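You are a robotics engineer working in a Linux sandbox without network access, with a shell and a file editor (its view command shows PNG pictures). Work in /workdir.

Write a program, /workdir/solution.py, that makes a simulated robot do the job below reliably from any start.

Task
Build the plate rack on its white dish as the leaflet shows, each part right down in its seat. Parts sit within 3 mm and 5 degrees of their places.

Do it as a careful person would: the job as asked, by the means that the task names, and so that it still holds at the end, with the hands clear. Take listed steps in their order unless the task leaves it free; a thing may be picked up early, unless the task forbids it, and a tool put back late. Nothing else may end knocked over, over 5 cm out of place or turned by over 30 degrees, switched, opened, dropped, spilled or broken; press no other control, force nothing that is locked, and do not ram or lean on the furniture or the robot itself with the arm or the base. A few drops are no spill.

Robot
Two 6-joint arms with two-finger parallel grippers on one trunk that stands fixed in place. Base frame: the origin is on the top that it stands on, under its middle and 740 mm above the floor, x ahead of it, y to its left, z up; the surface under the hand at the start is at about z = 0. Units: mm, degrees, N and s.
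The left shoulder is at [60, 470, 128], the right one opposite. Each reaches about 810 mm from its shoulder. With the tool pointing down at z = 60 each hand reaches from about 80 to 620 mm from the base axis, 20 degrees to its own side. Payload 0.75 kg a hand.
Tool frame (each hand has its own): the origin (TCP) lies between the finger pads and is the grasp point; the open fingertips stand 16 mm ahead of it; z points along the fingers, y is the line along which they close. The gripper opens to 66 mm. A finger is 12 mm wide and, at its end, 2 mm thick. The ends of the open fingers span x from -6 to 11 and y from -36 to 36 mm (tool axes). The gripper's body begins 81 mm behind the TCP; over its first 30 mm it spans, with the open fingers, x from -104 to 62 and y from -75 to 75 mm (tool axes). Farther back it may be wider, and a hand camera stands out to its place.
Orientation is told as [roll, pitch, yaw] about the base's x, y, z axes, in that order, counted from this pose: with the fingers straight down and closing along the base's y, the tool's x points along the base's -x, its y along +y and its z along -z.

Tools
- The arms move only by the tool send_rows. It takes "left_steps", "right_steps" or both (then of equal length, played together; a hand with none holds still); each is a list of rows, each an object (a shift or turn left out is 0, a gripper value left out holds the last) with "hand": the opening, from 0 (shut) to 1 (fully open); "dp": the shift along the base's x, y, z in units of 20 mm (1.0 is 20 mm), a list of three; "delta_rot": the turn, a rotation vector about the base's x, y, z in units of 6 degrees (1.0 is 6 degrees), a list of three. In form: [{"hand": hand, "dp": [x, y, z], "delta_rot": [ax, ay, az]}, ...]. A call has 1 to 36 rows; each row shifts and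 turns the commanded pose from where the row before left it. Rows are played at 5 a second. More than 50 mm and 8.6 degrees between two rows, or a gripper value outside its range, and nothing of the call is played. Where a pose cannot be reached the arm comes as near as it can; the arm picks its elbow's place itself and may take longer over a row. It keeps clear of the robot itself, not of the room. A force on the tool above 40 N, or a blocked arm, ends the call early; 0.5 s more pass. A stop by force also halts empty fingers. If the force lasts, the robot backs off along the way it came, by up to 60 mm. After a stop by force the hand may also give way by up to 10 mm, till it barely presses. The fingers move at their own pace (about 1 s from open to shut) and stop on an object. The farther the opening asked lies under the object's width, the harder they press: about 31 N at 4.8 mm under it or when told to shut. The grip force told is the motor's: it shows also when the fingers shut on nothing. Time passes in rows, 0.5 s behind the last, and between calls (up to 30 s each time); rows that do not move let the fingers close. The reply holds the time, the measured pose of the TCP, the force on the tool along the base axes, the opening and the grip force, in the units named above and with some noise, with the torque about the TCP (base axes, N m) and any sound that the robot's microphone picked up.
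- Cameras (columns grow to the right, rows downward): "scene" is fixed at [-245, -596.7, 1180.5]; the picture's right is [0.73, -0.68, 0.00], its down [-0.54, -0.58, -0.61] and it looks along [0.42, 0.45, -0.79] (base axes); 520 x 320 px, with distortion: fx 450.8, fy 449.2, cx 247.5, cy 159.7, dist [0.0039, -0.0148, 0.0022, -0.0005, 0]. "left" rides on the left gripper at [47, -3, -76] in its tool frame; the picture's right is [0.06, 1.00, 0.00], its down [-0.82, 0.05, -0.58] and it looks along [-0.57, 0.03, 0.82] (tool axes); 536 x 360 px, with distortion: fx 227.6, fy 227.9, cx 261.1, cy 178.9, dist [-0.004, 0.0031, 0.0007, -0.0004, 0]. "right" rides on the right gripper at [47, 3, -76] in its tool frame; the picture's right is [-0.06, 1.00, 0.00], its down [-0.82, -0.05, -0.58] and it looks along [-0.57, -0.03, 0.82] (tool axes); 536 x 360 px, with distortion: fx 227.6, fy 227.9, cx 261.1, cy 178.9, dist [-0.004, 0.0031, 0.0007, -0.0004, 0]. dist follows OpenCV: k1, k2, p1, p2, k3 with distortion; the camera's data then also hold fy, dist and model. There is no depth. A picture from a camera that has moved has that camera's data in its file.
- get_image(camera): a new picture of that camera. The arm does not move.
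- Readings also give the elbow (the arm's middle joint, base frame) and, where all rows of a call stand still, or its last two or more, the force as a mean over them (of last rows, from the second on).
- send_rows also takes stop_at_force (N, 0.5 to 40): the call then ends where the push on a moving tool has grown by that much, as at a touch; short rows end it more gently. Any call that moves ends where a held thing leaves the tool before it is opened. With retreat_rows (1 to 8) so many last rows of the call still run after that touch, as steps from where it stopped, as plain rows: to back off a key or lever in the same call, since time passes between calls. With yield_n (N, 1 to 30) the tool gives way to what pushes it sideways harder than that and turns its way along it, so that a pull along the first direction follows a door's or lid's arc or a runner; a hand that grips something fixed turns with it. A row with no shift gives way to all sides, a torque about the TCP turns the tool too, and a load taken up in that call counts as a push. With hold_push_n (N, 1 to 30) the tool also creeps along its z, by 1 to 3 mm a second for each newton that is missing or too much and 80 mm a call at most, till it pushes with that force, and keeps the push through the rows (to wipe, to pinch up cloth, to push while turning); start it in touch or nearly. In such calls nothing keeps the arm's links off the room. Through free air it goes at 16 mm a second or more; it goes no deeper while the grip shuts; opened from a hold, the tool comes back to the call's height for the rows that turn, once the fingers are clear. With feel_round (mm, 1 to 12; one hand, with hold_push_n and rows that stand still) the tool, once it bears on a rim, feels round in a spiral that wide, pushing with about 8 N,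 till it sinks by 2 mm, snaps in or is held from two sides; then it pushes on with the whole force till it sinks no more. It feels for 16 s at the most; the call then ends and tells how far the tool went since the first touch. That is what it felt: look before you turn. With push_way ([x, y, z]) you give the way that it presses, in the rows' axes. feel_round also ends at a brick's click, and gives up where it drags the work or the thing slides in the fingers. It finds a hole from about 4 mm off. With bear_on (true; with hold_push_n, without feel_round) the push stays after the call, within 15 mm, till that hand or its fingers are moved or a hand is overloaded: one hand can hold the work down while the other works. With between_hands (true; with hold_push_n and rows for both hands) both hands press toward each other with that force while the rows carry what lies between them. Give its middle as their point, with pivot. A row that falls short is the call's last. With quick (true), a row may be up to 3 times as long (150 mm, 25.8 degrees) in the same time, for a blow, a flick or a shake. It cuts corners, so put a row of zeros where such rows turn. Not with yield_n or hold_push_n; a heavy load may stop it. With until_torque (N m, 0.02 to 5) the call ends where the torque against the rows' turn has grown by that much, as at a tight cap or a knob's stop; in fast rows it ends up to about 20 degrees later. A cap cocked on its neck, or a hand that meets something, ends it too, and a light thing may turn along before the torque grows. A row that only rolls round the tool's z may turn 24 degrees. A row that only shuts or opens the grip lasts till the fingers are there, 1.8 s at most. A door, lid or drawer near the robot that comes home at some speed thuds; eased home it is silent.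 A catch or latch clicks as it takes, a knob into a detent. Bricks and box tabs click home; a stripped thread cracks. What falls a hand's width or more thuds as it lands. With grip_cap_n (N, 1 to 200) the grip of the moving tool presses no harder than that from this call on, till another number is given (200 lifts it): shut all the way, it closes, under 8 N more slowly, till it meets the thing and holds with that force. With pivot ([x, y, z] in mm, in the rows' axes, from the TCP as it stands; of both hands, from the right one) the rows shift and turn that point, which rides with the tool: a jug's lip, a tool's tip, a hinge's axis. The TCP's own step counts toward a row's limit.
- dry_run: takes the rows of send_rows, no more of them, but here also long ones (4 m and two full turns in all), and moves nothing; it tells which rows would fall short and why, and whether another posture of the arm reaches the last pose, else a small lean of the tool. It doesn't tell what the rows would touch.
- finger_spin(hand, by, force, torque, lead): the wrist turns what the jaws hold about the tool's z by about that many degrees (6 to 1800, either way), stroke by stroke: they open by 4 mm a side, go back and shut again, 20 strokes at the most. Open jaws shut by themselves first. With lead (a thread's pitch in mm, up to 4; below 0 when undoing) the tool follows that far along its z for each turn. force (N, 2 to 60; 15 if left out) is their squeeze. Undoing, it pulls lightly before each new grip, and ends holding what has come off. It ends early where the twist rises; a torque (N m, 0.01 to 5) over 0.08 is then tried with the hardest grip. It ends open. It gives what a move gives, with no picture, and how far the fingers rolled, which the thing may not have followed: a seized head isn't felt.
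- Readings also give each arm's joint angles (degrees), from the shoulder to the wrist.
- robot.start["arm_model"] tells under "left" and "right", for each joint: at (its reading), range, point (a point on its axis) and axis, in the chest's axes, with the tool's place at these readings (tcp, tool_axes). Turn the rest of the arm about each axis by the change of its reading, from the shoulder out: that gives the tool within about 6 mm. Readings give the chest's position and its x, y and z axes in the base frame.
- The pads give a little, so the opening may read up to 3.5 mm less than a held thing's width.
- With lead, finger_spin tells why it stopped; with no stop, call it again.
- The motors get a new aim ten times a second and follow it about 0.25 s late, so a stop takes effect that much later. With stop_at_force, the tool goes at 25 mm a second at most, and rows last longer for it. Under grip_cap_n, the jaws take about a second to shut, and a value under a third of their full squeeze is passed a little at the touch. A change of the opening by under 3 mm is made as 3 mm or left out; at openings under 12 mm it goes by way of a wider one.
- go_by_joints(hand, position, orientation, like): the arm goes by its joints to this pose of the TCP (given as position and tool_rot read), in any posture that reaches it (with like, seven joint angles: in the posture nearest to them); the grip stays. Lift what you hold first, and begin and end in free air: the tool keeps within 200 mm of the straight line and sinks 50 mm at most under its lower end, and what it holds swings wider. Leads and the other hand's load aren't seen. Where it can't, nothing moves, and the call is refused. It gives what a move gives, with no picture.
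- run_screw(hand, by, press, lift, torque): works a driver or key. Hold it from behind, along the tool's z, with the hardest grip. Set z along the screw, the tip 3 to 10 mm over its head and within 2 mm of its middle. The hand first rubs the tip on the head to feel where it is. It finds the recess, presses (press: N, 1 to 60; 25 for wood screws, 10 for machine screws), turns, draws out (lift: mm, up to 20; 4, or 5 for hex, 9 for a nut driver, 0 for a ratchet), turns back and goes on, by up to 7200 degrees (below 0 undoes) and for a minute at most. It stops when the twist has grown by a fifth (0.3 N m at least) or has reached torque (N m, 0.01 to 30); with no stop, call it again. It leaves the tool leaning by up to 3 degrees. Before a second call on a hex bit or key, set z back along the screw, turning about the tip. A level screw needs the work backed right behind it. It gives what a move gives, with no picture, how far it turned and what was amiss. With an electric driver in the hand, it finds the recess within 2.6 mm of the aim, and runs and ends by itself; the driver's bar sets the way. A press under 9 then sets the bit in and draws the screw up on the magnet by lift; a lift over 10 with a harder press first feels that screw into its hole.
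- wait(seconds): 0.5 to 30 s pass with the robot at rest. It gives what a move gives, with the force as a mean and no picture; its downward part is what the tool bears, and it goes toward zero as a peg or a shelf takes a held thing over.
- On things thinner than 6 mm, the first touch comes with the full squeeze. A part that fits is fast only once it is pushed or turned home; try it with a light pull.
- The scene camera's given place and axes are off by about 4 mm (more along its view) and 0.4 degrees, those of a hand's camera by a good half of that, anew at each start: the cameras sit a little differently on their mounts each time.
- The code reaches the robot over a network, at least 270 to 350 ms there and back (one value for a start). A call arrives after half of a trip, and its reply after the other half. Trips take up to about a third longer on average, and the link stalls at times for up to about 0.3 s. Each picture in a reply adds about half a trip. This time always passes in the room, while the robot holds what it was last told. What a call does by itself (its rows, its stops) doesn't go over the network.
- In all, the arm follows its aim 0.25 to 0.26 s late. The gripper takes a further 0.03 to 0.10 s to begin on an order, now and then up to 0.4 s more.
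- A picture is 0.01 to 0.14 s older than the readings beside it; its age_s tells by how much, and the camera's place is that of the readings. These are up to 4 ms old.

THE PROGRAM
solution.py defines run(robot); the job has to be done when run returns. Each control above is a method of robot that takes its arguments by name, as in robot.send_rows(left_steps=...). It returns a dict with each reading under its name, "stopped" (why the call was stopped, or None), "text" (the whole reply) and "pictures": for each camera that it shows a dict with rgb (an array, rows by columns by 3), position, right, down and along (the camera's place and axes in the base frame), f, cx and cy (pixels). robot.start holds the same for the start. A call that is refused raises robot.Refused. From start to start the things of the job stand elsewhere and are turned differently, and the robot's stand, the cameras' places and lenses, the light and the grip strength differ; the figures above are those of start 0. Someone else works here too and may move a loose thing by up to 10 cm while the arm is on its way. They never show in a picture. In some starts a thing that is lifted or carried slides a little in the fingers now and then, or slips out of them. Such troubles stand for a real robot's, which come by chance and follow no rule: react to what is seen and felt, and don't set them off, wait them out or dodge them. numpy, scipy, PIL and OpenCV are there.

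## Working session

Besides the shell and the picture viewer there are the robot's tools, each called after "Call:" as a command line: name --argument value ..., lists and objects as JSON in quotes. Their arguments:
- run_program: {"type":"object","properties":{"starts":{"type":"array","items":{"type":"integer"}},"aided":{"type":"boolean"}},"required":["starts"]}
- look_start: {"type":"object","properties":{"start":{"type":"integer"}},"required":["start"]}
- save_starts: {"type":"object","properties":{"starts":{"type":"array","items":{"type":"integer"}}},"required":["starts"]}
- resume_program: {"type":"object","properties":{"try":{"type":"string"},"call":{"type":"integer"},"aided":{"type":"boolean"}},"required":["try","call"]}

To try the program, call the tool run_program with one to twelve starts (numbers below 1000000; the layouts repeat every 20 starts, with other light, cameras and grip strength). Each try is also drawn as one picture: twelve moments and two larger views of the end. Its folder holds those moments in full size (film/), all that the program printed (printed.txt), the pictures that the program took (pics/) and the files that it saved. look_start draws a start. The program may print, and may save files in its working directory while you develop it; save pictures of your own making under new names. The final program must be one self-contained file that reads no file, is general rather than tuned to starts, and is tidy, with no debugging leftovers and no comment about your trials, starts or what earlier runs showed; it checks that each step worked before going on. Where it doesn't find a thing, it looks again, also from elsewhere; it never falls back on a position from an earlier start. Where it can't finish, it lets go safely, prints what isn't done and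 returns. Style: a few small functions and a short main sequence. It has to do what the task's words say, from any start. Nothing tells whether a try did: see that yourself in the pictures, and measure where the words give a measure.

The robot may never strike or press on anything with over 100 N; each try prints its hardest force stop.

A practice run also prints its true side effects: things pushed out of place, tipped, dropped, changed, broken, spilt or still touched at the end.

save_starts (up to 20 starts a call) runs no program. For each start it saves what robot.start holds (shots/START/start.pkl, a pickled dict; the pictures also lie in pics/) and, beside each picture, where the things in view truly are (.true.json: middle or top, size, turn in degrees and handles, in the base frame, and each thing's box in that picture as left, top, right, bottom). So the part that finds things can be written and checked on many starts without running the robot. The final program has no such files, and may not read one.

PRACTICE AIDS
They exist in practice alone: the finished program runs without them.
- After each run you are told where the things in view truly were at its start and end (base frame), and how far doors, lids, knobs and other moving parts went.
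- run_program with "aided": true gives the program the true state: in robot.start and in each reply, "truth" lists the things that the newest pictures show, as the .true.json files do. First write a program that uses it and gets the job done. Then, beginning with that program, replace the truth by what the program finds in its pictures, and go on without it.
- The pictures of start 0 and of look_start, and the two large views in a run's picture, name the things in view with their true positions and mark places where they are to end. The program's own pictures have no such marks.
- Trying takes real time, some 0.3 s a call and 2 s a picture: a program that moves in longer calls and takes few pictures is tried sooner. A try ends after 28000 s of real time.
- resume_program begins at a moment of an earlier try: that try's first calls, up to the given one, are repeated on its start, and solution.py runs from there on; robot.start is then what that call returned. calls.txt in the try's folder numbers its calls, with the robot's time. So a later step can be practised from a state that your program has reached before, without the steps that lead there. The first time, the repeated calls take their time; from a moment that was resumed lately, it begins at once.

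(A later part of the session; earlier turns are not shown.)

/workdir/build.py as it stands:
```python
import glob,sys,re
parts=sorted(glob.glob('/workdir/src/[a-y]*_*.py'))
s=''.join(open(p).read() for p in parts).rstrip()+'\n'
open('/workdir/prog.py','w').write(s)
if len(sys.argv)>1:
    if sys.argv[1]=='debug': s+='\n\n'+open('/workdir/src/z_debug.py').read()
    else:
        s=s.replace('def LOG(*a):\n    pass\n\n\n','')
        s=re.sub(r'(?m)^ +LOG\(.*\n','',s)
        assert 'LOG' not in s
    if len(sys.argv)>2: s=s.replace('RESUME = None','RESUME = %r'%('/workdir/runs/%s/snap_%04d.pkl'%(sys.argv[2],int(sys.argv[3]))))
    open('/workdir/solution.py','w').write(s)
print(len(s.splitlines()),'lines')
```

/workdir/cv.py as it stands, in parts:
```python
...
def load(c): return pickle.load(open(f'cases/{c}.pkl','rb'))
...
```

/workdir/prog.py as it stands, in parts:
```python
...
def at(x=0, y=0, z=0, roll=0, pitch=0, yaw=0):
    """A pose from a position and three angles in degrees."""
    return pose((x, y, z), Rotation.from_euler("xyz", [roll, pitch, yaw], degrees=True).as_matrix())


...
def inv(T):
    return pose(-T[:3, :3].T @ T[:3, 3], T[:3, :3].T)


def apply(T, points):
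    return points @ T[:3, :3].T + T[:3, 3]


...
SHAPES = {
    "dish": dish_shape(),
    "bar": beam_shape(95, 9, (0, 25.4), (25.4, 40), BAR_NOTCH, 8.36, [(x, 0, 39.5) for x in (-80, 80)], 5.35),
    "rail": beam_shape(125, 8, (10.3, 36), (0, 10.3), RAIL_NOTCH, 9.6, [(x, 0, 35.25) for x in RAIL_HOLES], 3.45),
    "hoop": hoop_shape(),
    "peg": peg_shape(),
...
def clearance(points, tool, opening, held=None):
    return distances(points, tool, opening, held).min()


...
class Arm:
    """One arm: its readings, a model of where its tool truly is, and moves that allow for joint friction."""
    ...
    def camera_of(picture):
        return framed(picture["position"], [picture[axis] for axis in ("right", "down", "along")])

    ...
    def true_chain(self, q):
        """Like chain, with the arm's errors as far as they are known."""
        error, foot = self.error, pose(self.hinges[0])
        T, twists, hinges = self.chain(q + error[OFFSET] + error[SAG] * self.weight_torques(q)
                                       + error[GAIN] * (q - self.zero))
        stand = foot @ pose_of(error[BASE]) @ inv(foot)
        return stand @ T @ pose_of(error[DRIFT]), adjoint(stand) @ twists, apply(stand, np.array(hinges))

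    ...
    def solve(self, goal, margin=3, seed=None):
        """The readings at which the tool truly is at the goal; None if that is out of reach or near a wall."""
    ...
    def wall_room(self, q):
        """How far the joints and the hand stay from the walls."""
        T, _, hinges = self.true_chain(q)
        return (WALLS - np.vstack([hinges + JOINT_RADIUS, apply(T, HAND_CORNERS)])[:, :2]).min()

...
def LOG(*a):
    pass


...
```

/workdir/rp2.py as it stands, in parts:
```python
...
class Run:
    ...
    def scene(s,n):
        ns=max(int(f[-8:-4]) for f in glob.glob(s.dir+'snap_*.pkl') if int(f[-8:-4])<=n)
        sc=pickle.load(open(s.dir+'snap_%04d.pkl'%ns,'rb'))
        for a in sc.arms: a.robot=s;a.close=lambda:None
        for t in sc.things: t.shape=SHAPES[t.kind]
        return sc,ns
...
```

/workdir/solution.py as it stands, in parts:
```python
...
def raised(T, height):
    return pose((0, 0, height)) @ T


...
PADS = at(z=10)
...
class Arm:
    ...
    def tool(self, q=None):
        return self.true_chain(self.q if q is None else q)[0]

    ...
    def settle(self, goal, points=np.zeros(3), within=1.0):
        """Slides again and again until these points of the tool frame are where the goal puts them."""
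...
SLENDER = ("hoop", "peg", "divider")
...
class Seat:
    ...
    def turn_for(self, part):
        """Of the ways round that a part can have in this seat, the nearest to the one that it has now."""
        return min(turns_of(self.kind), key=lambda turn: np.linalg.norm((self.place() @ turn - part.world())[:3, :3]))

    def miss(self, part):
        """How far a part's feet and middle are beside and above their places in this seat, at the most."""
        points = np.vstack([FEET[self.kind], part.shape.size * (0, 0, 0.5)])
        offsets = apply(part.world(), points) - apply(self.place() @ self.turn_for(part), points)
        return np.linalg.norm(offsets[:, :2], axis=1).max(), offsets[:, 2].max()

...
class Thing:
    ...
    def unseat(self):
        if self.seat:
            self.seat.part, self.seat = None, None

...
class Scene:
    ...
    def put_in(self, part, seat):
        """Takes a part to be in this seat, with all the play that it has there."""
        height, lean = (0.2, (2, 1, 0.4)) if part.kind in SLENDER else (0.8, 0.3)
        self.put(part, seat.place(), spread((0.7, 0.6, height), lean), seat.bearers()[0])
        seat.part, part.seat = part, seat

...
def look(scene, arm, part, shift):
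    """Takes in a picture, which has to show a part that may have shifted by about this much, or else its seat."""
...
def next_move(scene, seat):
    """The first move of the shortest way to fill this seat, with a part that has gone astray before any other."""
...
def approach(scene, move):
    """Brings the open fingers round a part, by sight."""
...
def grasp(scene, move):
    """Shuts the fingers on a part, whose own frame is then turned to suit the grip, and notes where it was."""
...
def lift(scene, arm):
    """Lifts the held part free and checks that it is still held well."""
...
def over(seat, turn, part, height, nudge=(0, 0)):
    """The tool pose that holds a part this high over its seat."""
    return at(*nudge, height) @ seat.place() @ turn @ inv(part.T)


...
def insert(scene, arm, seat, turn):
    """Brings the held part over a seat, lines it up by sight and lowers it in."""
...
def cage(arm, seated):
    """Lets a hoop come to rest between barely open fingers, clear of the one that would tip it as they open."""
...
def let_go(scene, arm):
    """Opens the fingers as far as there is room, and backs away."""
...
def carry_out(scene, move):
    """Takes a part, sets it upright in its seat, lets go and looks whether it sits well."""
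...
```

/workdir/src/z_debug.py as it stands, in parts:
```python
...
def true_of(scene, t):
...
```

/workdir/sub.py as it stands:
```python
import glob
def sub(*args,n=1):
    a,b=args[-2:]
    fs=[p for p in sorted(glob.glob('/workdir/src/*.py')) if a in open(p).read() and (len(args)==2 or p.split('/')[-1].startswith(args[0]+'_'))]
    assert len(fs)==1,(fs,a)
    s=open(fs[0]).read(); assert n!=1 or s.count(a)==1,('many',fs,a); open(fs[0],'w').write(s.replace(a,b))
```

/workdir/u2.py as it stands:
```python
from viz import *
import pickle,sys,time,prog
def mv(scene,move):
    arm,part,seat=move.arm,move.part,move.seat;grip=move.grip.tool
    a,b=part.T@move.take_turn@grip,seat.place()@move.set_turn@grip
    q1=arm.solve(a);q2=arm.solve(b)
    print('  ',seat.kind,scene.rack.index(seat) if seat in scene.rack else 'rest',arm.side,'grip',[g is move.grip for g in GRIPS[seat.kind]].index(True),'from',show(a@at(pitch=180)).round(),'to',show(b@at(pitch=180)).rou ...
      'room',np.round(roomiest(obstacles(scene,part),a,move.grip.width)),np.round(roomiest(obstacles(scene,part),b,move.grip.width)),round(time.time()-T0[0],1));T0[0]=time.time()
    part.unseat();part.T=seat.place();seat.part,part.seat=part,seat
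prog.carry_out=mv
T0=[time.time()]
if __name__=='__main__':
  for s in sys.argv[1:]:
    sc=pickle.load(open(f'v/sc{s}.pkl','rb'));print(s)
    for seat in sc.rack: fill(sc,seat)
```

View /workdir/runs/030_start161/film.png

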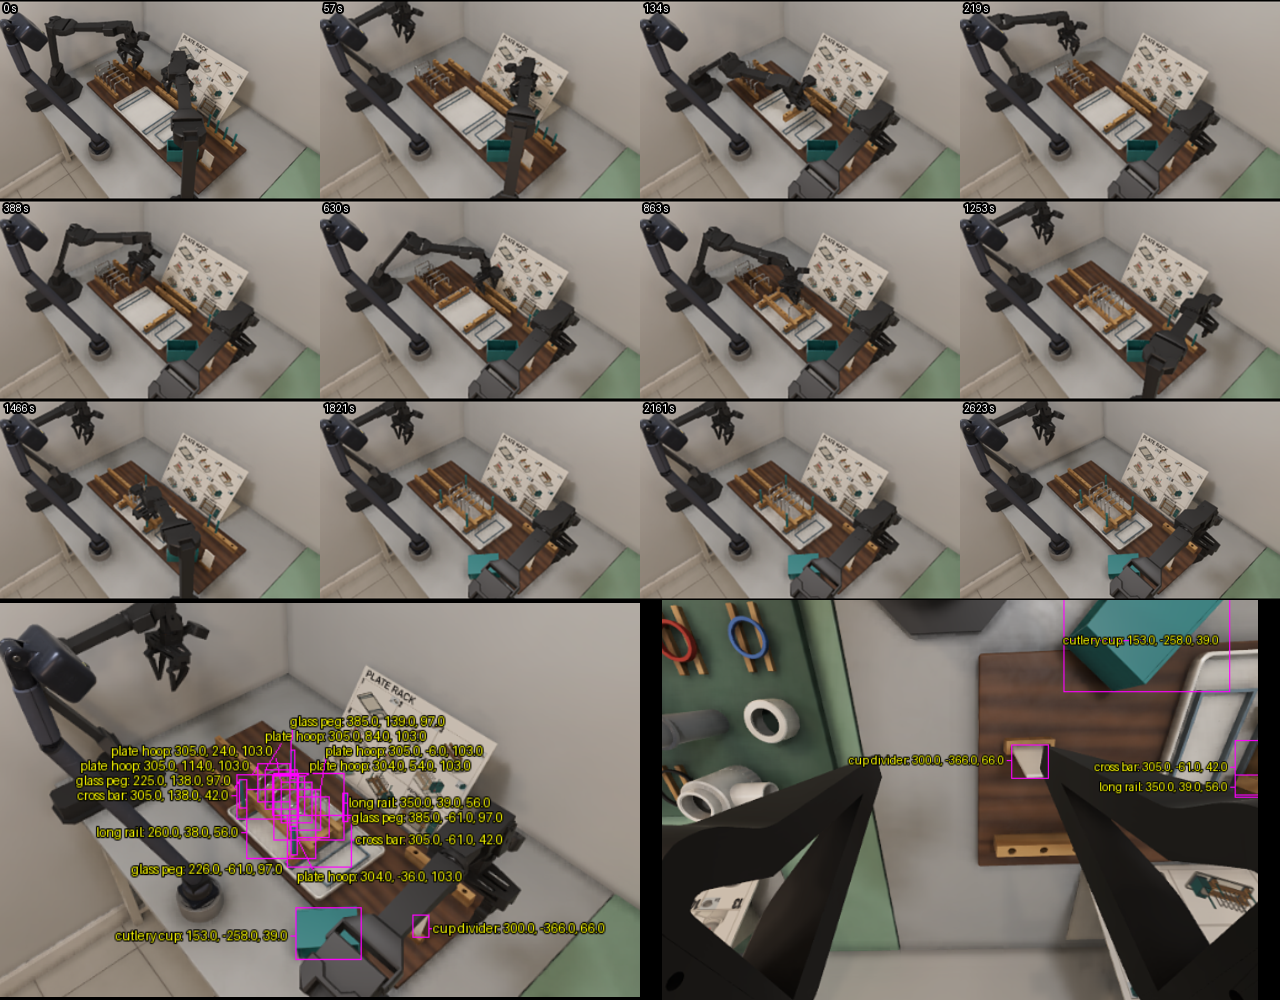

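View /workdir/runs/030_start178/film.png

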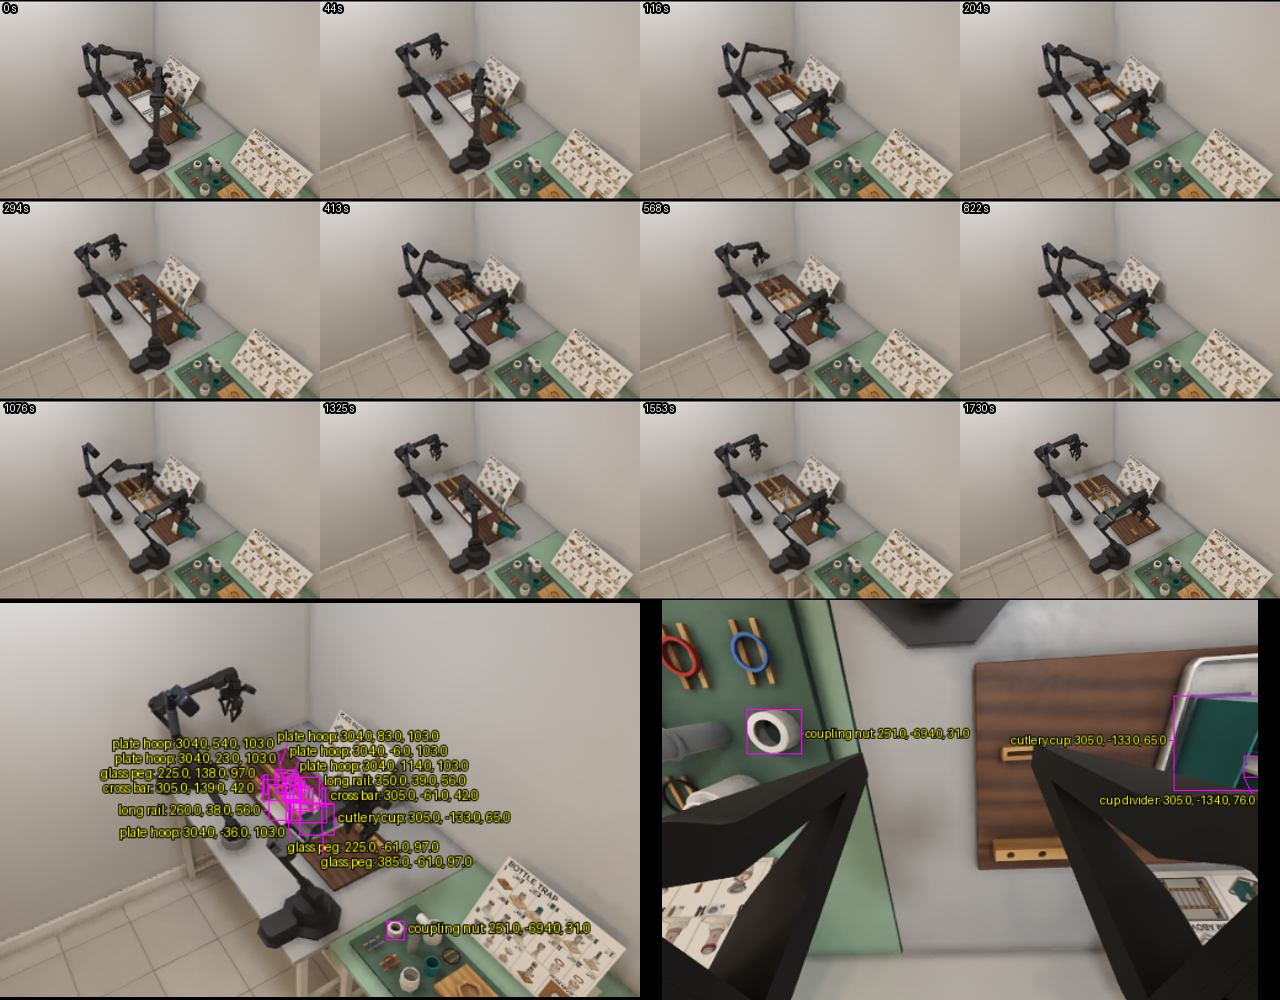

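```bash
cd /workdir; cp solution.py final_v1.py; cp -r src src_v1; grep -H "off its seat" runs/028_*/printed.txt | cut -c1-120; ls runs/030_start161/pics | grep png | tr '\n' ' ' | cut -c1-3500; cat mont.py
```

```text
runs/028_start120/printed.txt:Setback: the hoop is 3.0 mm and 3.1 degrees off its seat.
runs/028_start124/printed.txt:Setback: the hoop is 1.8 mm and 1.6 degrees off its seat.
runs/028_start125/printed.txt:Setback: the hoop is 2.8 mm and 2.8 degrees off its seat.
runs/028_start127/printed.txt:Setback: the hoop is 2.1 mm and 1.7 degrees off its seat.
000_left.png 000_right.png 000_scene.png 004_left.png 006_left.png 009_left.png 012_left.png 014_left.png 017_left.png 021_right.png 024_right.png 027_right.png 030_right.png 032_right.png 035_right.png 040_left.png 043_left.png 046_left.png 051_left.png 055_left.png 057_left.png 060_left.png 069_left.png 074_left.png 078_left.png 081_left.png 088_left.png 094_left.png 095_right.png 098_left.png 100_left.png 102_left.png 105_left.png 107_left.png 110_left.png 112_left.png 116_right.png 119_left.png 123_left.png 128_left.png 137_left.png 138_right.png 140_left.png 143_left.png 145_left.png 147_left.png 149_left.png 152_left.png 154_left.png 157_right.png 161_left.png 165_left.png 167_left.png 172_left.png 175_left.png 177_left.png 179_left.png 185_left.png 189_left.png 193_right.png 198_right.png 200_right.png 208_left.png 209_right.png 211_right.png 214_left.png 218_right.png 221_left.png 224_right.png 228_left.png 230_left.png 233_right.png 237_left.png 241_left.png 243_left.png 249_left.png 251_left.png 253_left.png 256_left.png 264_left.png 269_left.png 277_left.png 281_left.png 285_right.png 289_right.png 292_right.png 298_right.png 300_right.png 302_right.png 304_right.png 315_right.png 319_right.png 322_left.png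 326_left.png 328_left.png 331_left.png 333_left.png 335_left.png 337_left.png 346_left.png 353_left.png 355_left.png 358_left.png 360_left.png 363_left.png 365_left.png 367_left.png 369_left.png 379_left.png 385_left.png 387_left.png 390_left.png 392_left.png 396_left.png 399_left.png 401_left.png 403_left.png 413_left.png 420_left.png 422_left.png 425_left.png 429_left.png 432_left.png 434_left.png 436_left.png 438_left.png 447_left.png 456_left.png 458_left.png 461_left.png 463_left.png 466_left.png 468_left.png 470_left.png 472_left.png 486_left.png 493_left.png 496_left.png 499_left.png 501_left.png 505_left.png 508_left.png 510_left.png 512_left.png 521_left.png 528_left.png 530_left.png 532_left.png 535_right.png 537_right.png 540_right.png 543_right.png 545_right.png 548_right.png 550_right.png 552_right.png 554_right.png 562_right.png 566_right.png 570_left.png 573_left.png 575_left.png 579_left.png 582_left.png 584_left.png 586_left.png 590_left.png 598_left.png 603_left.png 606_right.png 610_right.png 612_right.png 615_right.png 617_right.png 619_right.png 621_right.png 629_right.png 634_right.png 637_left.png 640_left.png 642_left.png 645_left.png 647_left.png 649_left.png 651_left.png 655_left.png 664_left.png 668_left.png 671_right.png 675_right.png 678_right.png 684_right.png 686_right.png 688_right.png 690_right.png 699_right.png 704_right.png 706_right.png 709_right.png 712_right.png 715_right.png 717_right.png 719_right.png 721_right.png 730_right.png 734_right.png 737_left.png 739_left.png 743_right.png 745_right.png 747_right.png 750_right.png 752_right.png 756_right.png 762_left.png 763_right.png 765_right.png 767_right.png 769_right.png 771_right.png 773_right.png 777_left.png 779_left.png 782_right.png 784_right.png 785_left.png 786_right.png 789_right.png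 792_right.png 794_right.png 796_right.png 798_right.png 802_left.png 804_left.png 807_right.png 809_right.png 810_left.png 811_right.png 814_right.png 817_right.png 819_right.png 821_right.png 823_right.png 827_left.png 829_left.png 832_right.png 833_left.png 834_right.png 837_right.png 840_right.png 842_right.png 844_right.png 846_right.png 850_left.png 853_right.png 855_right.png 856_left.png 857_right.png 860_right.png 863_right.png 865_right.png
import sys,cv2,numpy as np
run=sys.argv[1];ims=[cv2.imread(f'/workdir/runs/{run}/ov_{int(n):04d}.jpg') for n in sys.argv[2:]]
k=2 if len(ims)<=4 else 3
ims+=[0*ims[0]]*(-len(ims)%k)
m=np.vstack([np.hstack(ims[i:i+k]) for i in range(0,len(ims),k)])
s=min(1,1500/m.shape[1]);cv2.imwrite('/workdir/v/m.jpg',cv2.resize(m,None,fx=s,fy=s,interpolation=cv2.INTER_AREA),[1,90])
```

```bash
cd /workdir; ls -la --time-style=+%T runs/030_*/printed.txt | awk '{print $6,$7}'; cat > pm.py <<'EOF'
import sys,glob,cv2,numpy as np
ims=[]
for a in sys.argv[2:]:
    r,n=a.split(':'); fs=sorted(glob.glob(f'/workdir/runs/030_start{r}/pics/*.png'),key=lambda p:int(p.split('/')[-1].split('_')[0]))
    f=fs[int(n)] if int(n)<0 else min(fs,key=lambda p:abs(int(p.split('/')[-1].split('_')[0])-int(n)))
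    m=cv2.resize(cv2.imread(f),(536,360)); cv2.putText(m,r+' '+f.split('/')[-1],(5,20),0,.6,(0,255,255),2); ims.append(m)
ims+=[0*ims[0]]*(-len(ims)%3)
cv2.imwrite(sys.argv[1],np.vstack([np.hstack(ims[i:i+3]) for i in range(0,len(ims),3)]),[1,90])
EOF
python pm.py v/m.jpg 161:81 161:88 161:94 161:119 161:123 161:128 161:765 161:767 161:769 178:-1 178:-3 178:-4; sed -n 76,100p runs/030_start161/calls.txt | tr '\n' ';'; grep -h -n -E "===|check|cage|SETBACK" runs/028_start120/log.txt | grep -B6 -A9 SETBACK | cut -c1-120; ls runs/028_start12[045]/snap* | tr '\n' ' ' | sed 's/runs.028_start//g'
```

```text
10:04:25 runs/030_start161/printed.txt
09:43:23 runs/030_start163/printed.txt
09:45:38 runs/030_start164/printed.txt
09:40:55 runs/030_start166/printed.txt
09:38:10 runs/030_start169/printed.txt
09:39:07 runs/030_start173/printed.txt
09:42:20 runs/030_start175/printed.txt
09:37:46 runs/030_start176/printed.txt
09:37:44 runs/030_start177/printed.txt
09:46:33 runs/030_start178/printed.txt
09:39:42 runs/030_start179/printed.txt
09:46:53 runs/030_start234/printed.txt
76 208.3 s send_rows;77 208.7 s get_image;78 213.4 s send_rows;79 213.8 s get_image;80 219.0 s send_rows;81 219.4 s get_image;82 224.7 s send_rows;83 225.0 s get_image;84 229.8 s send_rows;85 230.2 s get_image;86 267.5 s send_rows;87 267.9 s get_image;88 271.4 s send_rows;89 271.8 s get_image;90 277.7 s send_rows;91 282.7 s send_rows;92 283.1 s get_image;93 289.2 s send_rows;94 295.1 s send_rows;95 295.5 s get_image;96 297.6 s send_rows;97 299.9 s send_rows;98 300.2 s get_image;99 303.4 s send_rows;100 305.3 s send_rows;332: 192   462   cage 1.1 9.0
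333: 193   464   cage 0.3 9.0
337: 198   472   check hoop 0.7 0.1 1 lean 0.2
339: 198   472 === move hoop 5 left grip 0
376: 223   524   cage 0.8 9.0
380: 228   532   check hoop 3.0 0.2 1 lean 3.1
381: 228   532 SETBACK the hoop is 3.0 mm and 3.1 degrees off its seat
383: 228   532 === move hoop 5 left grip 0
400: 238   549   cage 6.3 9.0
401: 239   551   cage -0.1 9.0
405: 244   558   check hoop 0.6 0.1 1 lean 0.2
407: 244   558 === move hoop 6 left grip 0
445: 270   610   cage 1.9 9.0
446: 271   612   cage 0.5 9.0
450: 276   620   check hoop 0.7 -0.1 1 lean 0.3
452: 276   620 === move hoop 7 left grip 0
120/snap_0026.pkl 120/snap_0058.pkl 120/snap_0095.pkl 120/snap_0129.pkl 120/snap_0165.pkl 120/snap_0198.pkl 120/snap_0228.pkl 120/snap_0244.pkl 120/snap_0276.pkl 120/snap_0308.pkl 120/snap_0342.pkl 120/snap_0387.pkl 120/snap_0416.pkl 120/snap_0446.pkl 120/snap_0478.pkl 120/snap_0510.pkl 120/snap_0542.pkl 120/snap_0582.pkl 120/snap_0611.pkl 124/snap_0026.pkl 124/snap_0034.pkl 124/snap_0042.pkl 124/snap_0050.pkl 124/snap_0058.pkl 124/snap_0066.pkl 124/snap_0096.pkl 124/snap_0126.pkl 124/snap_0158.pkl 124/snap_0192.pkl 124/snap_0224.pkl 124/snap_0256.pkl 124/snap_0287.pkl 124/snap_0318.pkl 124/snap_0353.pkl 124/snap_0398.pkl 124/snap_0424.pkl 124/snap_0452.pkl 124/snap_0485.pkl 124/snap_0514.pkl 124/snap_0543.pkl 124/snap_0574.pkl 124/snap_0613.pkl 124/snap_0639.pkl 125/snap_0026.pkl 125/snap_0057.pkl 125/snap_0085.pkl 125/snap_0118.pkl 125/snap_0154.pkl 125/snap_0187.pkl 125/snap_0214.pkl 125/snap_0244.pkl 125/snap_0297.pkl 125/snap_0313.pkl 125/snap_0343.pkl 125/snap_0376.pkl 125/snap_0409.pkl 125/snap_0453.pkl 125/snap_0483.pkl 125/snap_0516.pkl 125/snap_0545.pkl 125/snap_0625.pkl 125/snap_0655.pkl 125/snap_0693.pkl 125/snap_0718.pkl 
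```

View /workdir/v/m.jpg

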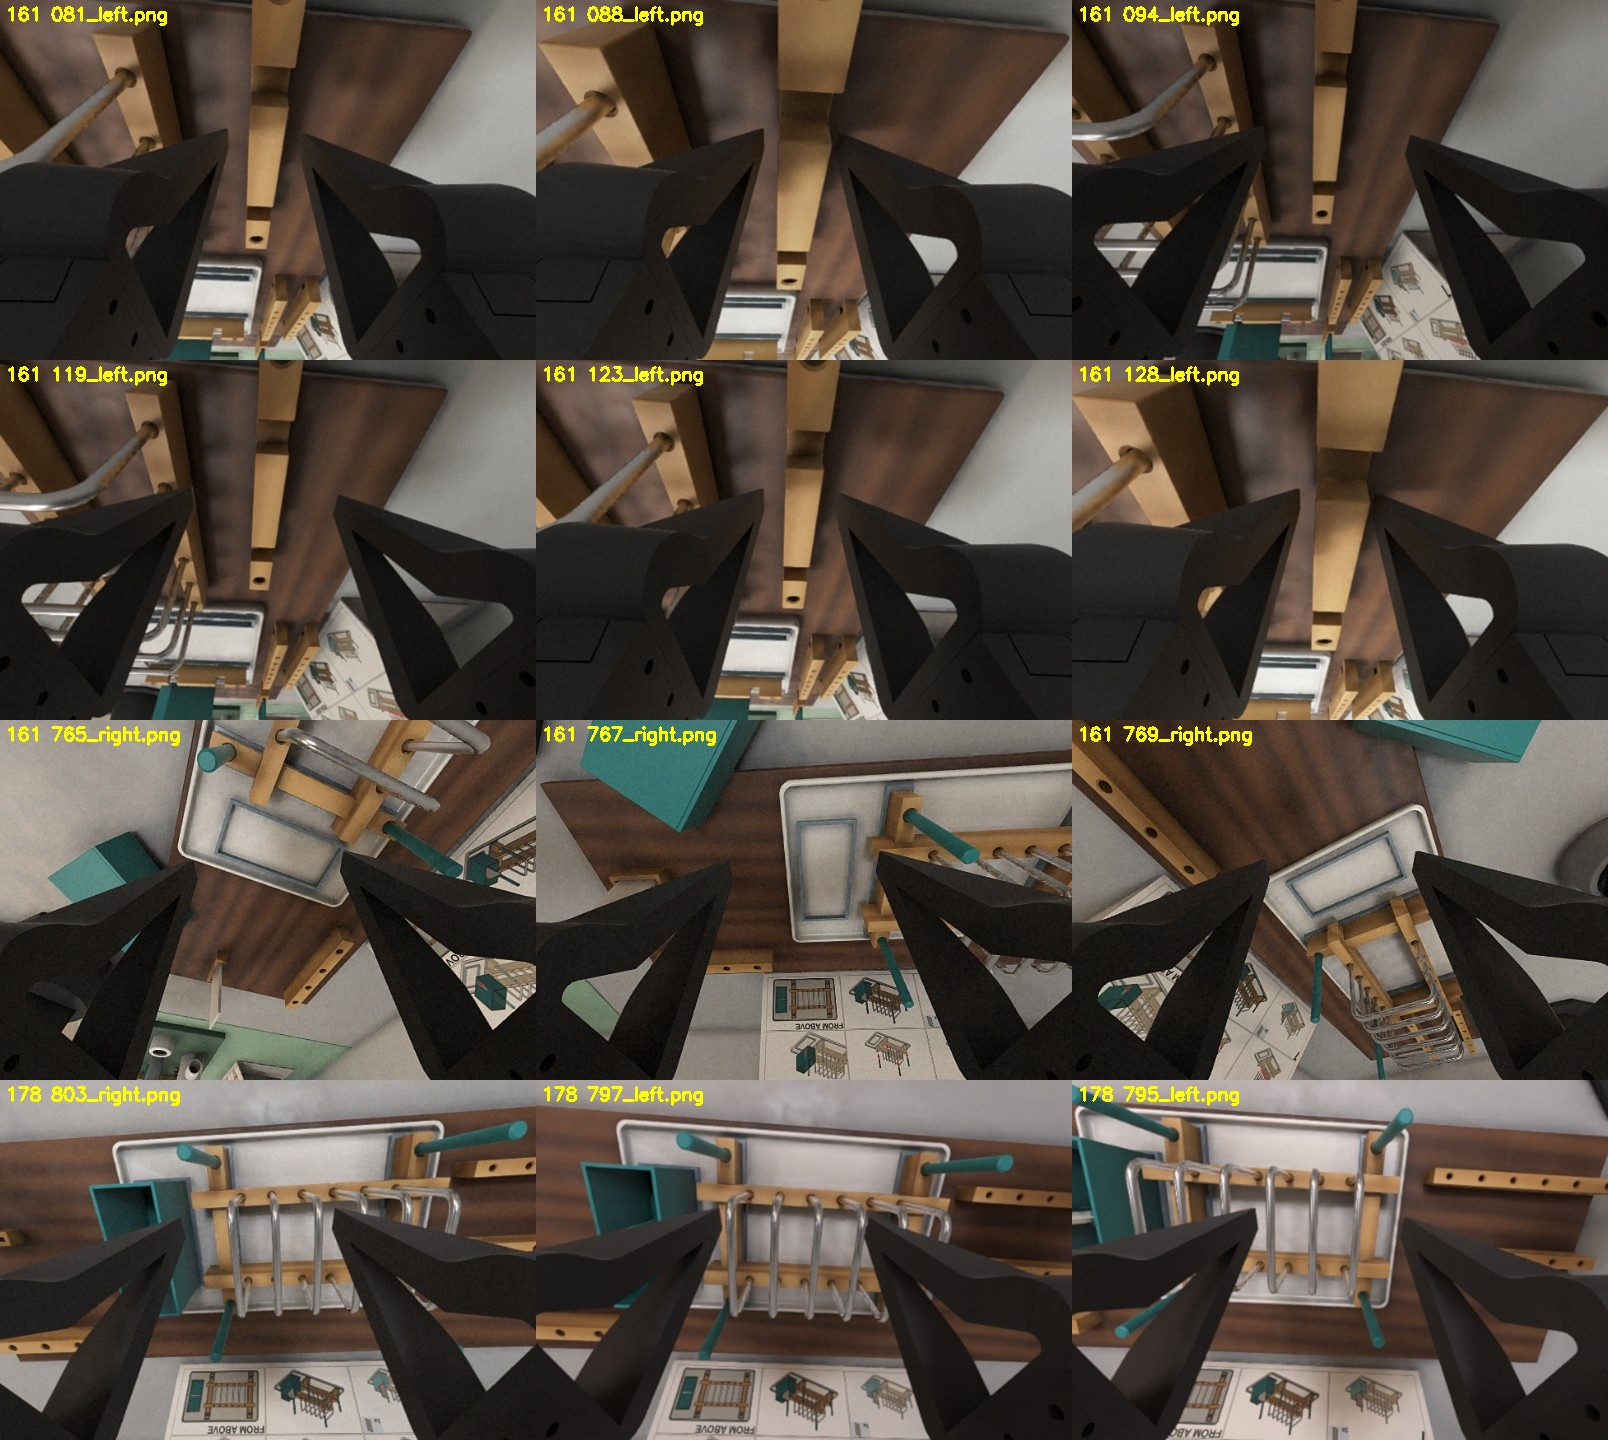

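```bash
cd /workdir; export OMP_NUM_THREADS=1; for s in 124 125 127; do grep -h -E "===|check|cage|SETBACK|grasp off" runs/028_start$s/log.txt | grep -B3 -A6 "SETBACK the hoop is .* off" | cut -c1-120; echo; done
cat > t40.py <<'EOF'
import json,pickle,numpy as np,glob,types
from prog import *
np.set_printoptions(suppress=True,precision=1,linewidth=200)
f=sorted(glob.glob('shots/1/start.pkl'))[0]; st=pickle.load(open(f,'rb'))
arm=Arm(types.SimpleNamespace(start=st),'left',slice(0,36))
pts=np.vstack([apply(at(291,y,20),SHAPES['hoop'].edges[:,:3]) for y in range(224,405,36)])
for n in ('088','128','172','175','177','179'):
    p=json.load(open(f'runs/030_start161/pics/{n}_left.json')); T=Arm.camera_of(p)@inv(arm.camera_place)
    q=arm.solve(T,margin=-50); hs=arm.true_chain(q)[2]
    print(n,T[:3,3],T[:3,2].round(2)*100,'q',np.degrees(q),'wall',round(arm.wall_room(q)),'hoops',round(clearance(pts,T,34),1)); print(np.array(hs)[2:].round(0).tolist())
print(np.degrees(arm.limits))
EOF
python t40.py; sed -n 54,76p runs/030_start161/calls.txt | tr '\n' ';'; cat u8.py | head -40
```

```text
 253   626   grasp off [-1.  -0.   1.3] [-0.3 -0.5  0. ] op 4.6
 292   713   cage -0.4 9.1
 297   721   check hoop 2.8 0.9 1 lean 2.8
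 297   721 SETBACK the hoop is 2.8 mm and 2.8 degrees off its seat
 297   721 === move hoop 5 left grip 0
 306   744   grasp off [-0.2 -0.   0.2] [-0.1  0.3 -0. ] op 4.6
 307   745   cage 1.0 9.5
 308   747   cage 0.0 9.5
 313   755   check hoop 1.1 0.0 1 lean 0.2
 313   755 === move hoop 6 left grip 0

 176   426   cage 1.3 9.3
 177   428   cage 0.0 9.3
 182   435   check hoop 2.1 0.3 1 lean 1.7
 182   435 SETBACK the hoop is 2.1 mm and 1.7 degrees off its seat
 182   435 === move hoop 4 left grip 0
 190   449   grasp off [ 0.6 -0.  -1.6] [-0.1 -0.2 -0. ] op 4.8
 191   450   cage 1.0 9.3
 192   452   cage 0.7 9.3
 197   459   check hoop 0.3 0.0 1 lean 0.1
 197   459 === move hoop 5 left grip 0

088 [399.1 381.2  47. ] [  2. -17. -98.] q [  9.2   7.  118.7  12.3  52.1 -90.8] wall 42 hoops 7.4
[[154.0, 455.0, 419.0], [315.0, 429.0, 302.0], [395.0, 416.0, 244.0], [397.0, 398.0, 140.0]]
128 [398.9 380.2  46.3] [  2. -17. -98.] q [  9.4   7.2 118.5  12.3  52.4 -89.9] wall 42 hoops 7.1
[[155.0, 454.0, 418.0], [316.0, 428.0, 301.0], [396.0, 415.0, 243.0], [397.0, 397.0, 140.0]]
172 [397.8 361.6  90.3] [  1. -17. -98.] q [ 12.4   3.5 113.7  11.   60.8 -85.4] wall 42 hoops 23.4
[[136.0, 453.0, 424.0], [310.0, 415.0, 333.0], [396.0, 396.0, 287.0], [397.0, 378.0, 184.0]]
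175 [305.3 137.3 133.9] [ 16.   0. -99.] q [57.3  9.4 96.8 -8.2 69.2 56.3] wall 42 hoops 30.0
[[118.0, 380.0, 414.0], [222.0, 218.0, 359.0], [274.0, 137.0, 331.0], [290.0, 137.0, 228.0]]
177 [305.  137.8  70. ] [ 17.   0. -99.] q [ 57.6  13.5 104.1  -9.7  57.6  58.5] wall 42 hoops 28.7
[[129.0, 362.0, 406.0], [224.0, 213.0, 313.0], [271.0, 138.0, 267.0], [289.0, 138.0, 164.0]]
179 [305.6 139.6  65.2] [ 17.  -0. -99.] q [ 57.4  13.6 105.   -9.9  56.4  58.6] wall 42 hoops 23.2
[[129.0, 362.0, 406.0], [224.0, 214.0, 310.0], [271.0, 140.0, 262.0], [289.0, 140.0, 159.0]]
[[-175.  175.]
 [-104.   70.]
 [   2.  178.]
 [-175.  175.]
 [-105.  126.]
 [-175.  175.]]
54 159.7 s send_rows;55 163.3 s send_rows;56 165.0 s send_rows;57 165.4 s get_image;58 174.5 s send_rows;59 176.4 s send_rows;60 176.7 s get_image;61 178.9 s send_rows;62 181.2 s send_rows;63 181.5 s get_image;64 184.8 s send_rows;65 186.7 s send_rows;66 188.6 s send_rows;67 190.5 s send_rows;68 192.4 s send_rows;69 192.8 s get_image;70 194.9 s send_rows;71 197.1 s send_rows;72 200.4 s send_rows;73 202.1 s send_rows;74 202.6 s get_image;75 203.4 s get_image;76 208.3 s send_rows;from u2 import *
import json
def layout(s):
    sc=pickle.load(open('v/sc0.pkl','rb'));tr=json.load(open(f'shots/{s}/pics/000_scene.true.json'))['things']
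    [setattr(a,'sign',np.sign(a.hinges[0,1])) for a in sc.arms];sc.dish.T=sc.board=at(305.5,0,16)
    g=lambda n:[x for x in tr if x['name']==n]
    K=lambda k:[t for t in sc.things if t.kind==k]
    for k,n,dy in (('bar','cross bar',0),('rail','long rail',0),('cup','cutlery cup',-90)):
        assert len(g(n))==len(K(k)),(s,k)
        for t,x in zip(K(k),g(n)): t.T=at(*x['centre'],yaw=x['yaw']+dy)@at(z=-t.shape.size[2]/2)
    for k,n in (('hoop','plate hoop'),('peg','glass peg'),('divider','cup divider')):
        c=np.array([x['centre'] for x in g(n)]);st=K(k+' stand')[0];assert len(c)==len(K(k)),(s,k)
        yaw=g(n)[0]['yaw']+(90 if k=='hoop' else 0)
        if k=='peg': d=c[c[:,1].argmax()]-c[c[:,1].argmin()];yaw=np.degrees(np.arctan2(d[1],d[0]))
        st.T=at(*c.mean(0)[:2],16,yaw=yaw)
        for p in K(k): p.T=p.seat.place()
    return sc
out=[]
def mv2(scene,move):
    part,seat=move.part,move.seat;a=part.T@move.take_turn@move.grip.tool
    out.append('%s%s%s%d/%.0f'%(seat.kind[0],scene.rack.index(seat) if seat in scene.rack else 'R',move.arm.side[0],[g is move.grip for g in GRIPS[seat.kind]].index(True),roomiest(obstacles(scene,part),a,move.grip.width)[0]))
    part.unseat();part.T=seat.place();seat.part,part.seat=part,seat
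prog.carry_out=mv2
if __name__=='__main__':
  for s in sys.argv[1:]:
    out.clear()
    try:
        sc=layout(s)
        for seat in sc.rack:
            while not seat.part: mv2(sc,next_move(sc,seat))
    except (Trouble,AssertionError) as e: out.append(repr(e))
    print(s,' '.join(out),flush=True)
```

```bash
cd /workdir; export OMP_NUM_THREADS=1; cat > e22.py <<'EOF'
from sub import sub
sub('g', '''    beside, above = seat.miss(part)
    grasp(scene, move)
    if beside > 6 or above > 3:
        lift(scene, arm)
        insert(scene, arm, seat, move.set_turn)
    seated = over(seat, seat.turn_for(part), part, 0)
    if part.kind == "hoop":
        cage(arm, seated)
    elif part.kind in SLENDER:
        arm.settle(raised(seated, arm.tool()[2, 3] - seated[2, 3]), within=2.5)
''', '''    only_leans = np.less(seat.miss(part), (6, 3)).all()
    grasp(scene, move)
    if not only_leans:
        lift(scene, arm)
        insert(scene, arm, seat, move.set_turn)
    seated = over(seat, seat.turn_for(part), part, 0)
    if part.kind in SLENDER and (only_leans or part.kind != "hoop") and NEW:
        arm.settle(raised(seated, arm.tool()[2, 3] - seated[2, 3]), PADS[:3, 3], 0.8 if only_leans else 2.5)
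    if part.kind == "hoop":
        cage(arm, seated)
''')
EOF
python e22.py; python build.py debug 028_start120 228; cat >> solution.py <<'EOF'

NEW = True
def state(scene, part, tag):
    s = true_of(scene, part); LOG('RESULT', tag, s); print(tag, s[:60], '| est', np.round((inv(scene.dish.T) @ part.T)[1, 2] * 57.3, 1))
def experiment(scene):
    global NEW
    seat = scene.rack[5]
    move = next_move(scene, seat); arm, part = move.arm, move.part
    for new, sign in [(0, 1), (1, 1), (1, -1), (0, 1), (1, 1), (0, -1), (1, 1)]:
        NEW = new
        part.unseat()
        move = move._replace(take_turn=seat.turn_for(part) if 0 else at())
        move = next_move(scene, seat)
        approach(scene, move); grasp(scene, move)
        seated = over(seat, seat.turn_for(part), part, 0)
        arm.settle(at(y=5.0 * sign) @ raised(seated, arm.tool()[2, 3] - seated[2, 3]), within=1.5)
        let_go(scene, arm); scene.put_in(part, seat); look(scene, arm, part, 2)
        state(scene, part, 'tipped %d' % sign)
        part.unseat()
        try: carry_out(scene, next_move(scene, seat))
        except Trouble as e: print('T', e)
        state(scene, part, '   new' if new else '   old')
EOF
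grep -A8 "^ 228" runs/028_start120/log.txt | head -8 | cut -c1-220
```

```text
1952 lines
 228   532 look l [ 306.6   13.9  200.7 -154.8    0.1 -179.5] op 65.9 dis:195/0.45 rai:125/0.57 rai:129/0.61 div:51/0.39 hoo:105/0.37 hoo:91/0.37
 228   532      hoop  [304.7  -5.7  53.5   3.1   0.3   0. ] dish: [-0.6 -7.1 37.4  3.1  0.3 -0.3] true [305. -10. 103.] yaw -90.0 tilt 4 err [ 0.1  0.2 -0.6]
 228   532   check hoop 3.0 0.2 1 lean 3.1
 228   532 SETBACK the hoop is 3.0 mm and 3.1 degrees off its seat
 228   532 > next_move
 228   532 === move hoop 5 left grip 0
 228   532 > approach
 228   532   travel room 30 height 194 2
```

Call:
resume_program --try "028_start120" --call 228 --aided true

```text
start 120: the program ran to its end; ended at 917 s after 227 calls; force stops 0; side effects: none; picture: runs/031_start120/film.png
truly, at the start (base frame, mm): cross bar middle [380.0, 432.0, 36.0], turned 88.0 degrees; cross bar middle [478.0, 361.0, 36.0], turned -106.0 degrees; long rail middle [446.0, -1.0, 34.0], turned -90.0 degrees; long rail middle [492.0, -1.0, 34.0], turned -90.0 degrees; plate hoop middle [291.0, 404.0, 69.0], turned -90.0 degrees; plate hoop middle [291.0, 368.0, 69.0], turned -90.0 degrees; plate hoop middle [291.0, 332.0, 69.0], turned -90.0 degrees; plate hoop middle [291.0, 296.0, 69.0], turned -90.0 degrees; plate hoop middle [291.0, 260.0, 69.0], turned -90.0 degrees; plate hoop middle [291.0, 224.0, 69.0], turned -90.0 degrees; glass peg middle [451.0, -239.0, 75.0], turned -90.0 degrees; glass peg middle [451.0, -287.0, 75.0], turned -90.0 degrees; glass peg middle [451.0, -335.0, 75.0], turned -90.0 degrees; glass peg middle [451.0, -383.0, 75.0], turned -90.0 degrees; cutlery cup middle [200.0, -340.0, 59.0], turned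 40.0 degrees; cup divider middle [299.0, -366.0, 66.0], turned -90.0 degrees
truly, at the end (base frame, mm): cross bar middle [305.0, 139.0, 42.0], turned 0.0 degrees; cross bar middle [305.0, -61.0, 42.0], turned 180.0 degrees; long rail middle [260.0, 39.0, 56.0], turned -90.0 degrees; long rail middle [350.0, 39.0, 56.0], turned -90.0 degrees; plate hoop middle [291.0, 404.0, 69.0], turned -90.0 degrees; plate hoop middle [291.0, 368.0, 69.0], turned -90.0 degrees; plate hoop middle [305.0, -6.0, 103.0], turned -90.0 degrees; plate hoop middle [305.0, -36.0, 103.0], turned -90.0 degrees; plate hoop middle [291.0, 260.0, 69.0], turned -90.0 degrees; plate hoop middle [291.0, 224.0, 69.0], turned -90.0 degrees; glass peg middle [451.0, -287.0, 75.0], turned -90.0 degrees; glass peg middle [451.0, -335.0, 75.0], turned -90.0 degrees; glass peg middle [451.0, -383.0, 75.0], turned -90.0 degrees; cutlery cup middle [200.0, -340.0, 59.0], turned 40.0 degrees; cup divider middle [300.0, -366.0, 66.0], turned -90.0 degrees; coupling nut middle [251.0, -694.0, 31.0], turned -90.0 degrees
tipped 1 true [304.  -5. 103.] yaw -90.0 tilt 3 err [ 0.9  0.1 -1. ] | est 2.3
A hoop is set.
   old true [305.  -7. 103.] yaw -90.0 tilt 0 err [ 0.5 -0.4 -0.7] | est -0.0
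tipped 1 true [304.  -4. 103.] yaw -90.0 tilt 4 err [ 0.9 -0.4 -1.3] | est 3.4
A hoop is set.
   new true [304.  -6. 103.] yaw -90.0 tilt 0 err [ 0.9 -1.1 -0.8] | est -0.3
tipped -1 true [305.  -8. 103.] yaw -90.0 tilt 3 err [ 0.4 -1.6 -1.2] | est -2.6
A hoop is set.
   new true [304.  -6. 103.] yaw -90.0 tilt 0 err [ 0.9 -0.8 -0.9] | est -0.1
tipped 1 true [304.  -3. 103.] yaw -90.0 tilt 4 err [ 0.9 -1.4 -1.4] | est 3.0
A hoop is set.
   old true [304.  -6. 103.] yaw -90.0 tilt 0 err [ 1.1 -1.2 -0.9] | est -0.3
tipped 1 true [304.  -4. 103.] yaw -90.0 tilt 3 err [ 0.9 -0.6 -1.4] | est 2.2
A hoop is set.
   new true [305.  -5. 103.] yaw -90.0 tilt 0 err [ 0.6 -1.4 -1. ] | est 0.1
tipped -1 true [305.  -9. 103.] yaw -90.0 tilt 4 err [ 0.8 -0.4 -1. ] | est -3.7
A hoop is set.
   old true [305.  -5. 103.] yaw -90.0 tilt 0 err [ 0.7 -1.2 -0.9] | est -0.2
tipped 1 true [304.  -3. 103.] yaw -90.0 tilt 4 err [ 1.  -1.2 -1.3] | est 3.2
A hoop is set.
   new true [305.  -6. 103.] yaw -90.0 tilt 0 err [ 0.4 -0.6 -1. ] | est 0.1
Not in its seat: hoop, hoop, hoop, hoop, peg, peg, peg, peg, cup, divider.
calls 455 clock 917.1 cpu 19
```

```bash
cd /workdir; python - <<'EOF'
import glob,json,numpy as np
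fs=sorted(glob.glob('/workdir/runs/030_start164/pics/*_left.json'))
for f in fs:
    p=json.load(open(f)); n=int(f.split('/')[-1][:3])
    if 290<n<440: print(n,p['position'],end='; ')
EOF
```

```text
291 [265.9, 79.7, 262.5]; 293 [247.6, 421.2, 226.6]; 296 [246.7, 413.7, 209.5]; 298 [247.1, 405.2, 192.7]; 301 [245.9, 405.8, 239.9]; 304 [261.4, 93.7, 268.6]; 306 [262.9, 94.0, 260.1]; 308 [262.1, 94.7, 253.2]; 316 [261.2, 94.9, 226.0]; 323 [260.5, 112.7, 262.7]; 325 [262.3, 115.9, 260.6]; 328 [262.4, 107.9, 238.9]; 330 [261.7, 99.6, 225.1]; 338 [261.7, 113.0, 262.8]; 340 [264.2, 68.4, 273.2]; 346 [262.1, 67.7, 255.4]; 349 [261.6, 66.6, 237.6]; 359 [264.3, 64.3, 272.9]; 361 [264.3, 68.6, 276.6]; 364 [263.8, 68.9, 253.8]; 367 [263.5, 67.2, 237.8]; 376 [265.5, 64.3, 277.0]; 378 [263.1, 68.9, 273.5]; 381 [262.6, 68.8, 254.4]; 383 [263.0, 66.8, 236.5]; 394 [265.5, 62.5, 274.5]; 396 [245.6, 277.8, 227.2]; 399 [247.5, 266.3, 209.6]; 401 [247.0, 260.9, 192.7]; 405 [246.6, 259.1, 241.2]; 407 [264.1, 121.1, 267.6]; 409 [263.0, 122.8, 262.6]; 411 [262.0, 124.2, 255.0]; 421 [262.7, 123.0, 226.9]; 427 [262.7, 140.6, 264.5]; 430 [342.3, 358.2, 227.4]; 433 [342.7, 366.9, 209.5]; 436 [342.9, 372.8, 193.4]; 
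```

```bash
cd /workdir; ls -la --time-style=+%T runs/031_start120/ov_* | awk '{print $6,$7}' | sed -n '1p;20p;40p;$p'; ls -la --time-style=+%T runs/031_start120/{solution.py,film.png,printed.txt} | awk '{print $6,$7}'; ls runs/031_start120/ov_* | wc -l; python - <<'EOF'
import glob,os,time
for r in ('029_start174','030_start169','031_start120'):
    fs=sorted(glob.glob(f'/workdir/runs/{r}/pics/*.png'),key=os.path.getmtime); print(r,len(fs),[time.strftime('%H:%M:%S',time.gmtime(os.path.getmtime(f))) for f in fs[::max(1,len(fs)//6)]])
EOF
uptime
```

```text
10:24:56 runs/031_start120/ov_0230.jpg
10:28:24 runs/031_start120/ov_0310.jpg
10:32:05 runs/031_start120/ov_0390.jpg
10:34:54 runs/031_start120/ov_0454.jpg
00:00:00 runs/031_start120/film.png
10:35:01 runs/031_start120/printed.txt
10:12:12 runs/031_start120/solution.py
56
029_start174 51 ['00:00:00', '00:00:00', '00:00:00', '00:00:00', '00:00:00', '00:00:00', '00:00:00']
030_start169 190 ['00:00:00', '00:00:00', '00:00:00', '00:00:00', '00:00:00', '00:00:00', '00:00:00']
031_start120 57 ['00:00:00', '00:00:00', '00:00:00', '00:00:00', '00:00:00', '00:00:00', '00:00:00']
 10:36:27 up 22:04,  0 users,  load average: 0.08, 0.05, 0.08
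```

```bash
cd /workdir; cp final_v1.py solution.py; rm -rf src; cp -r src_v1 src; cmp solution.py runs/030_start234/solution.py && echo "identical to the tested file"; grep -n -E "LOG|pickle|open\(|truth|RESUME" solution.py; python -c "import solution; print(solution.run)"; tail -12 solution.py
```

```text
identical to the tested file
<function run at 0x7fca934d3420>
    print("Not in its seat: " + ", ".join(undone) + "." if undone else "The rack is built.")


def run(robot):
    scene = Scene(robot, THINGS)
    try:
        survey(scene)
        build(scene)
    except (Trouble, Impasse, robot.Refused) as trouble:
        print(f"Giving up: {trouble}.")
    finally:
        finish(scene)
```

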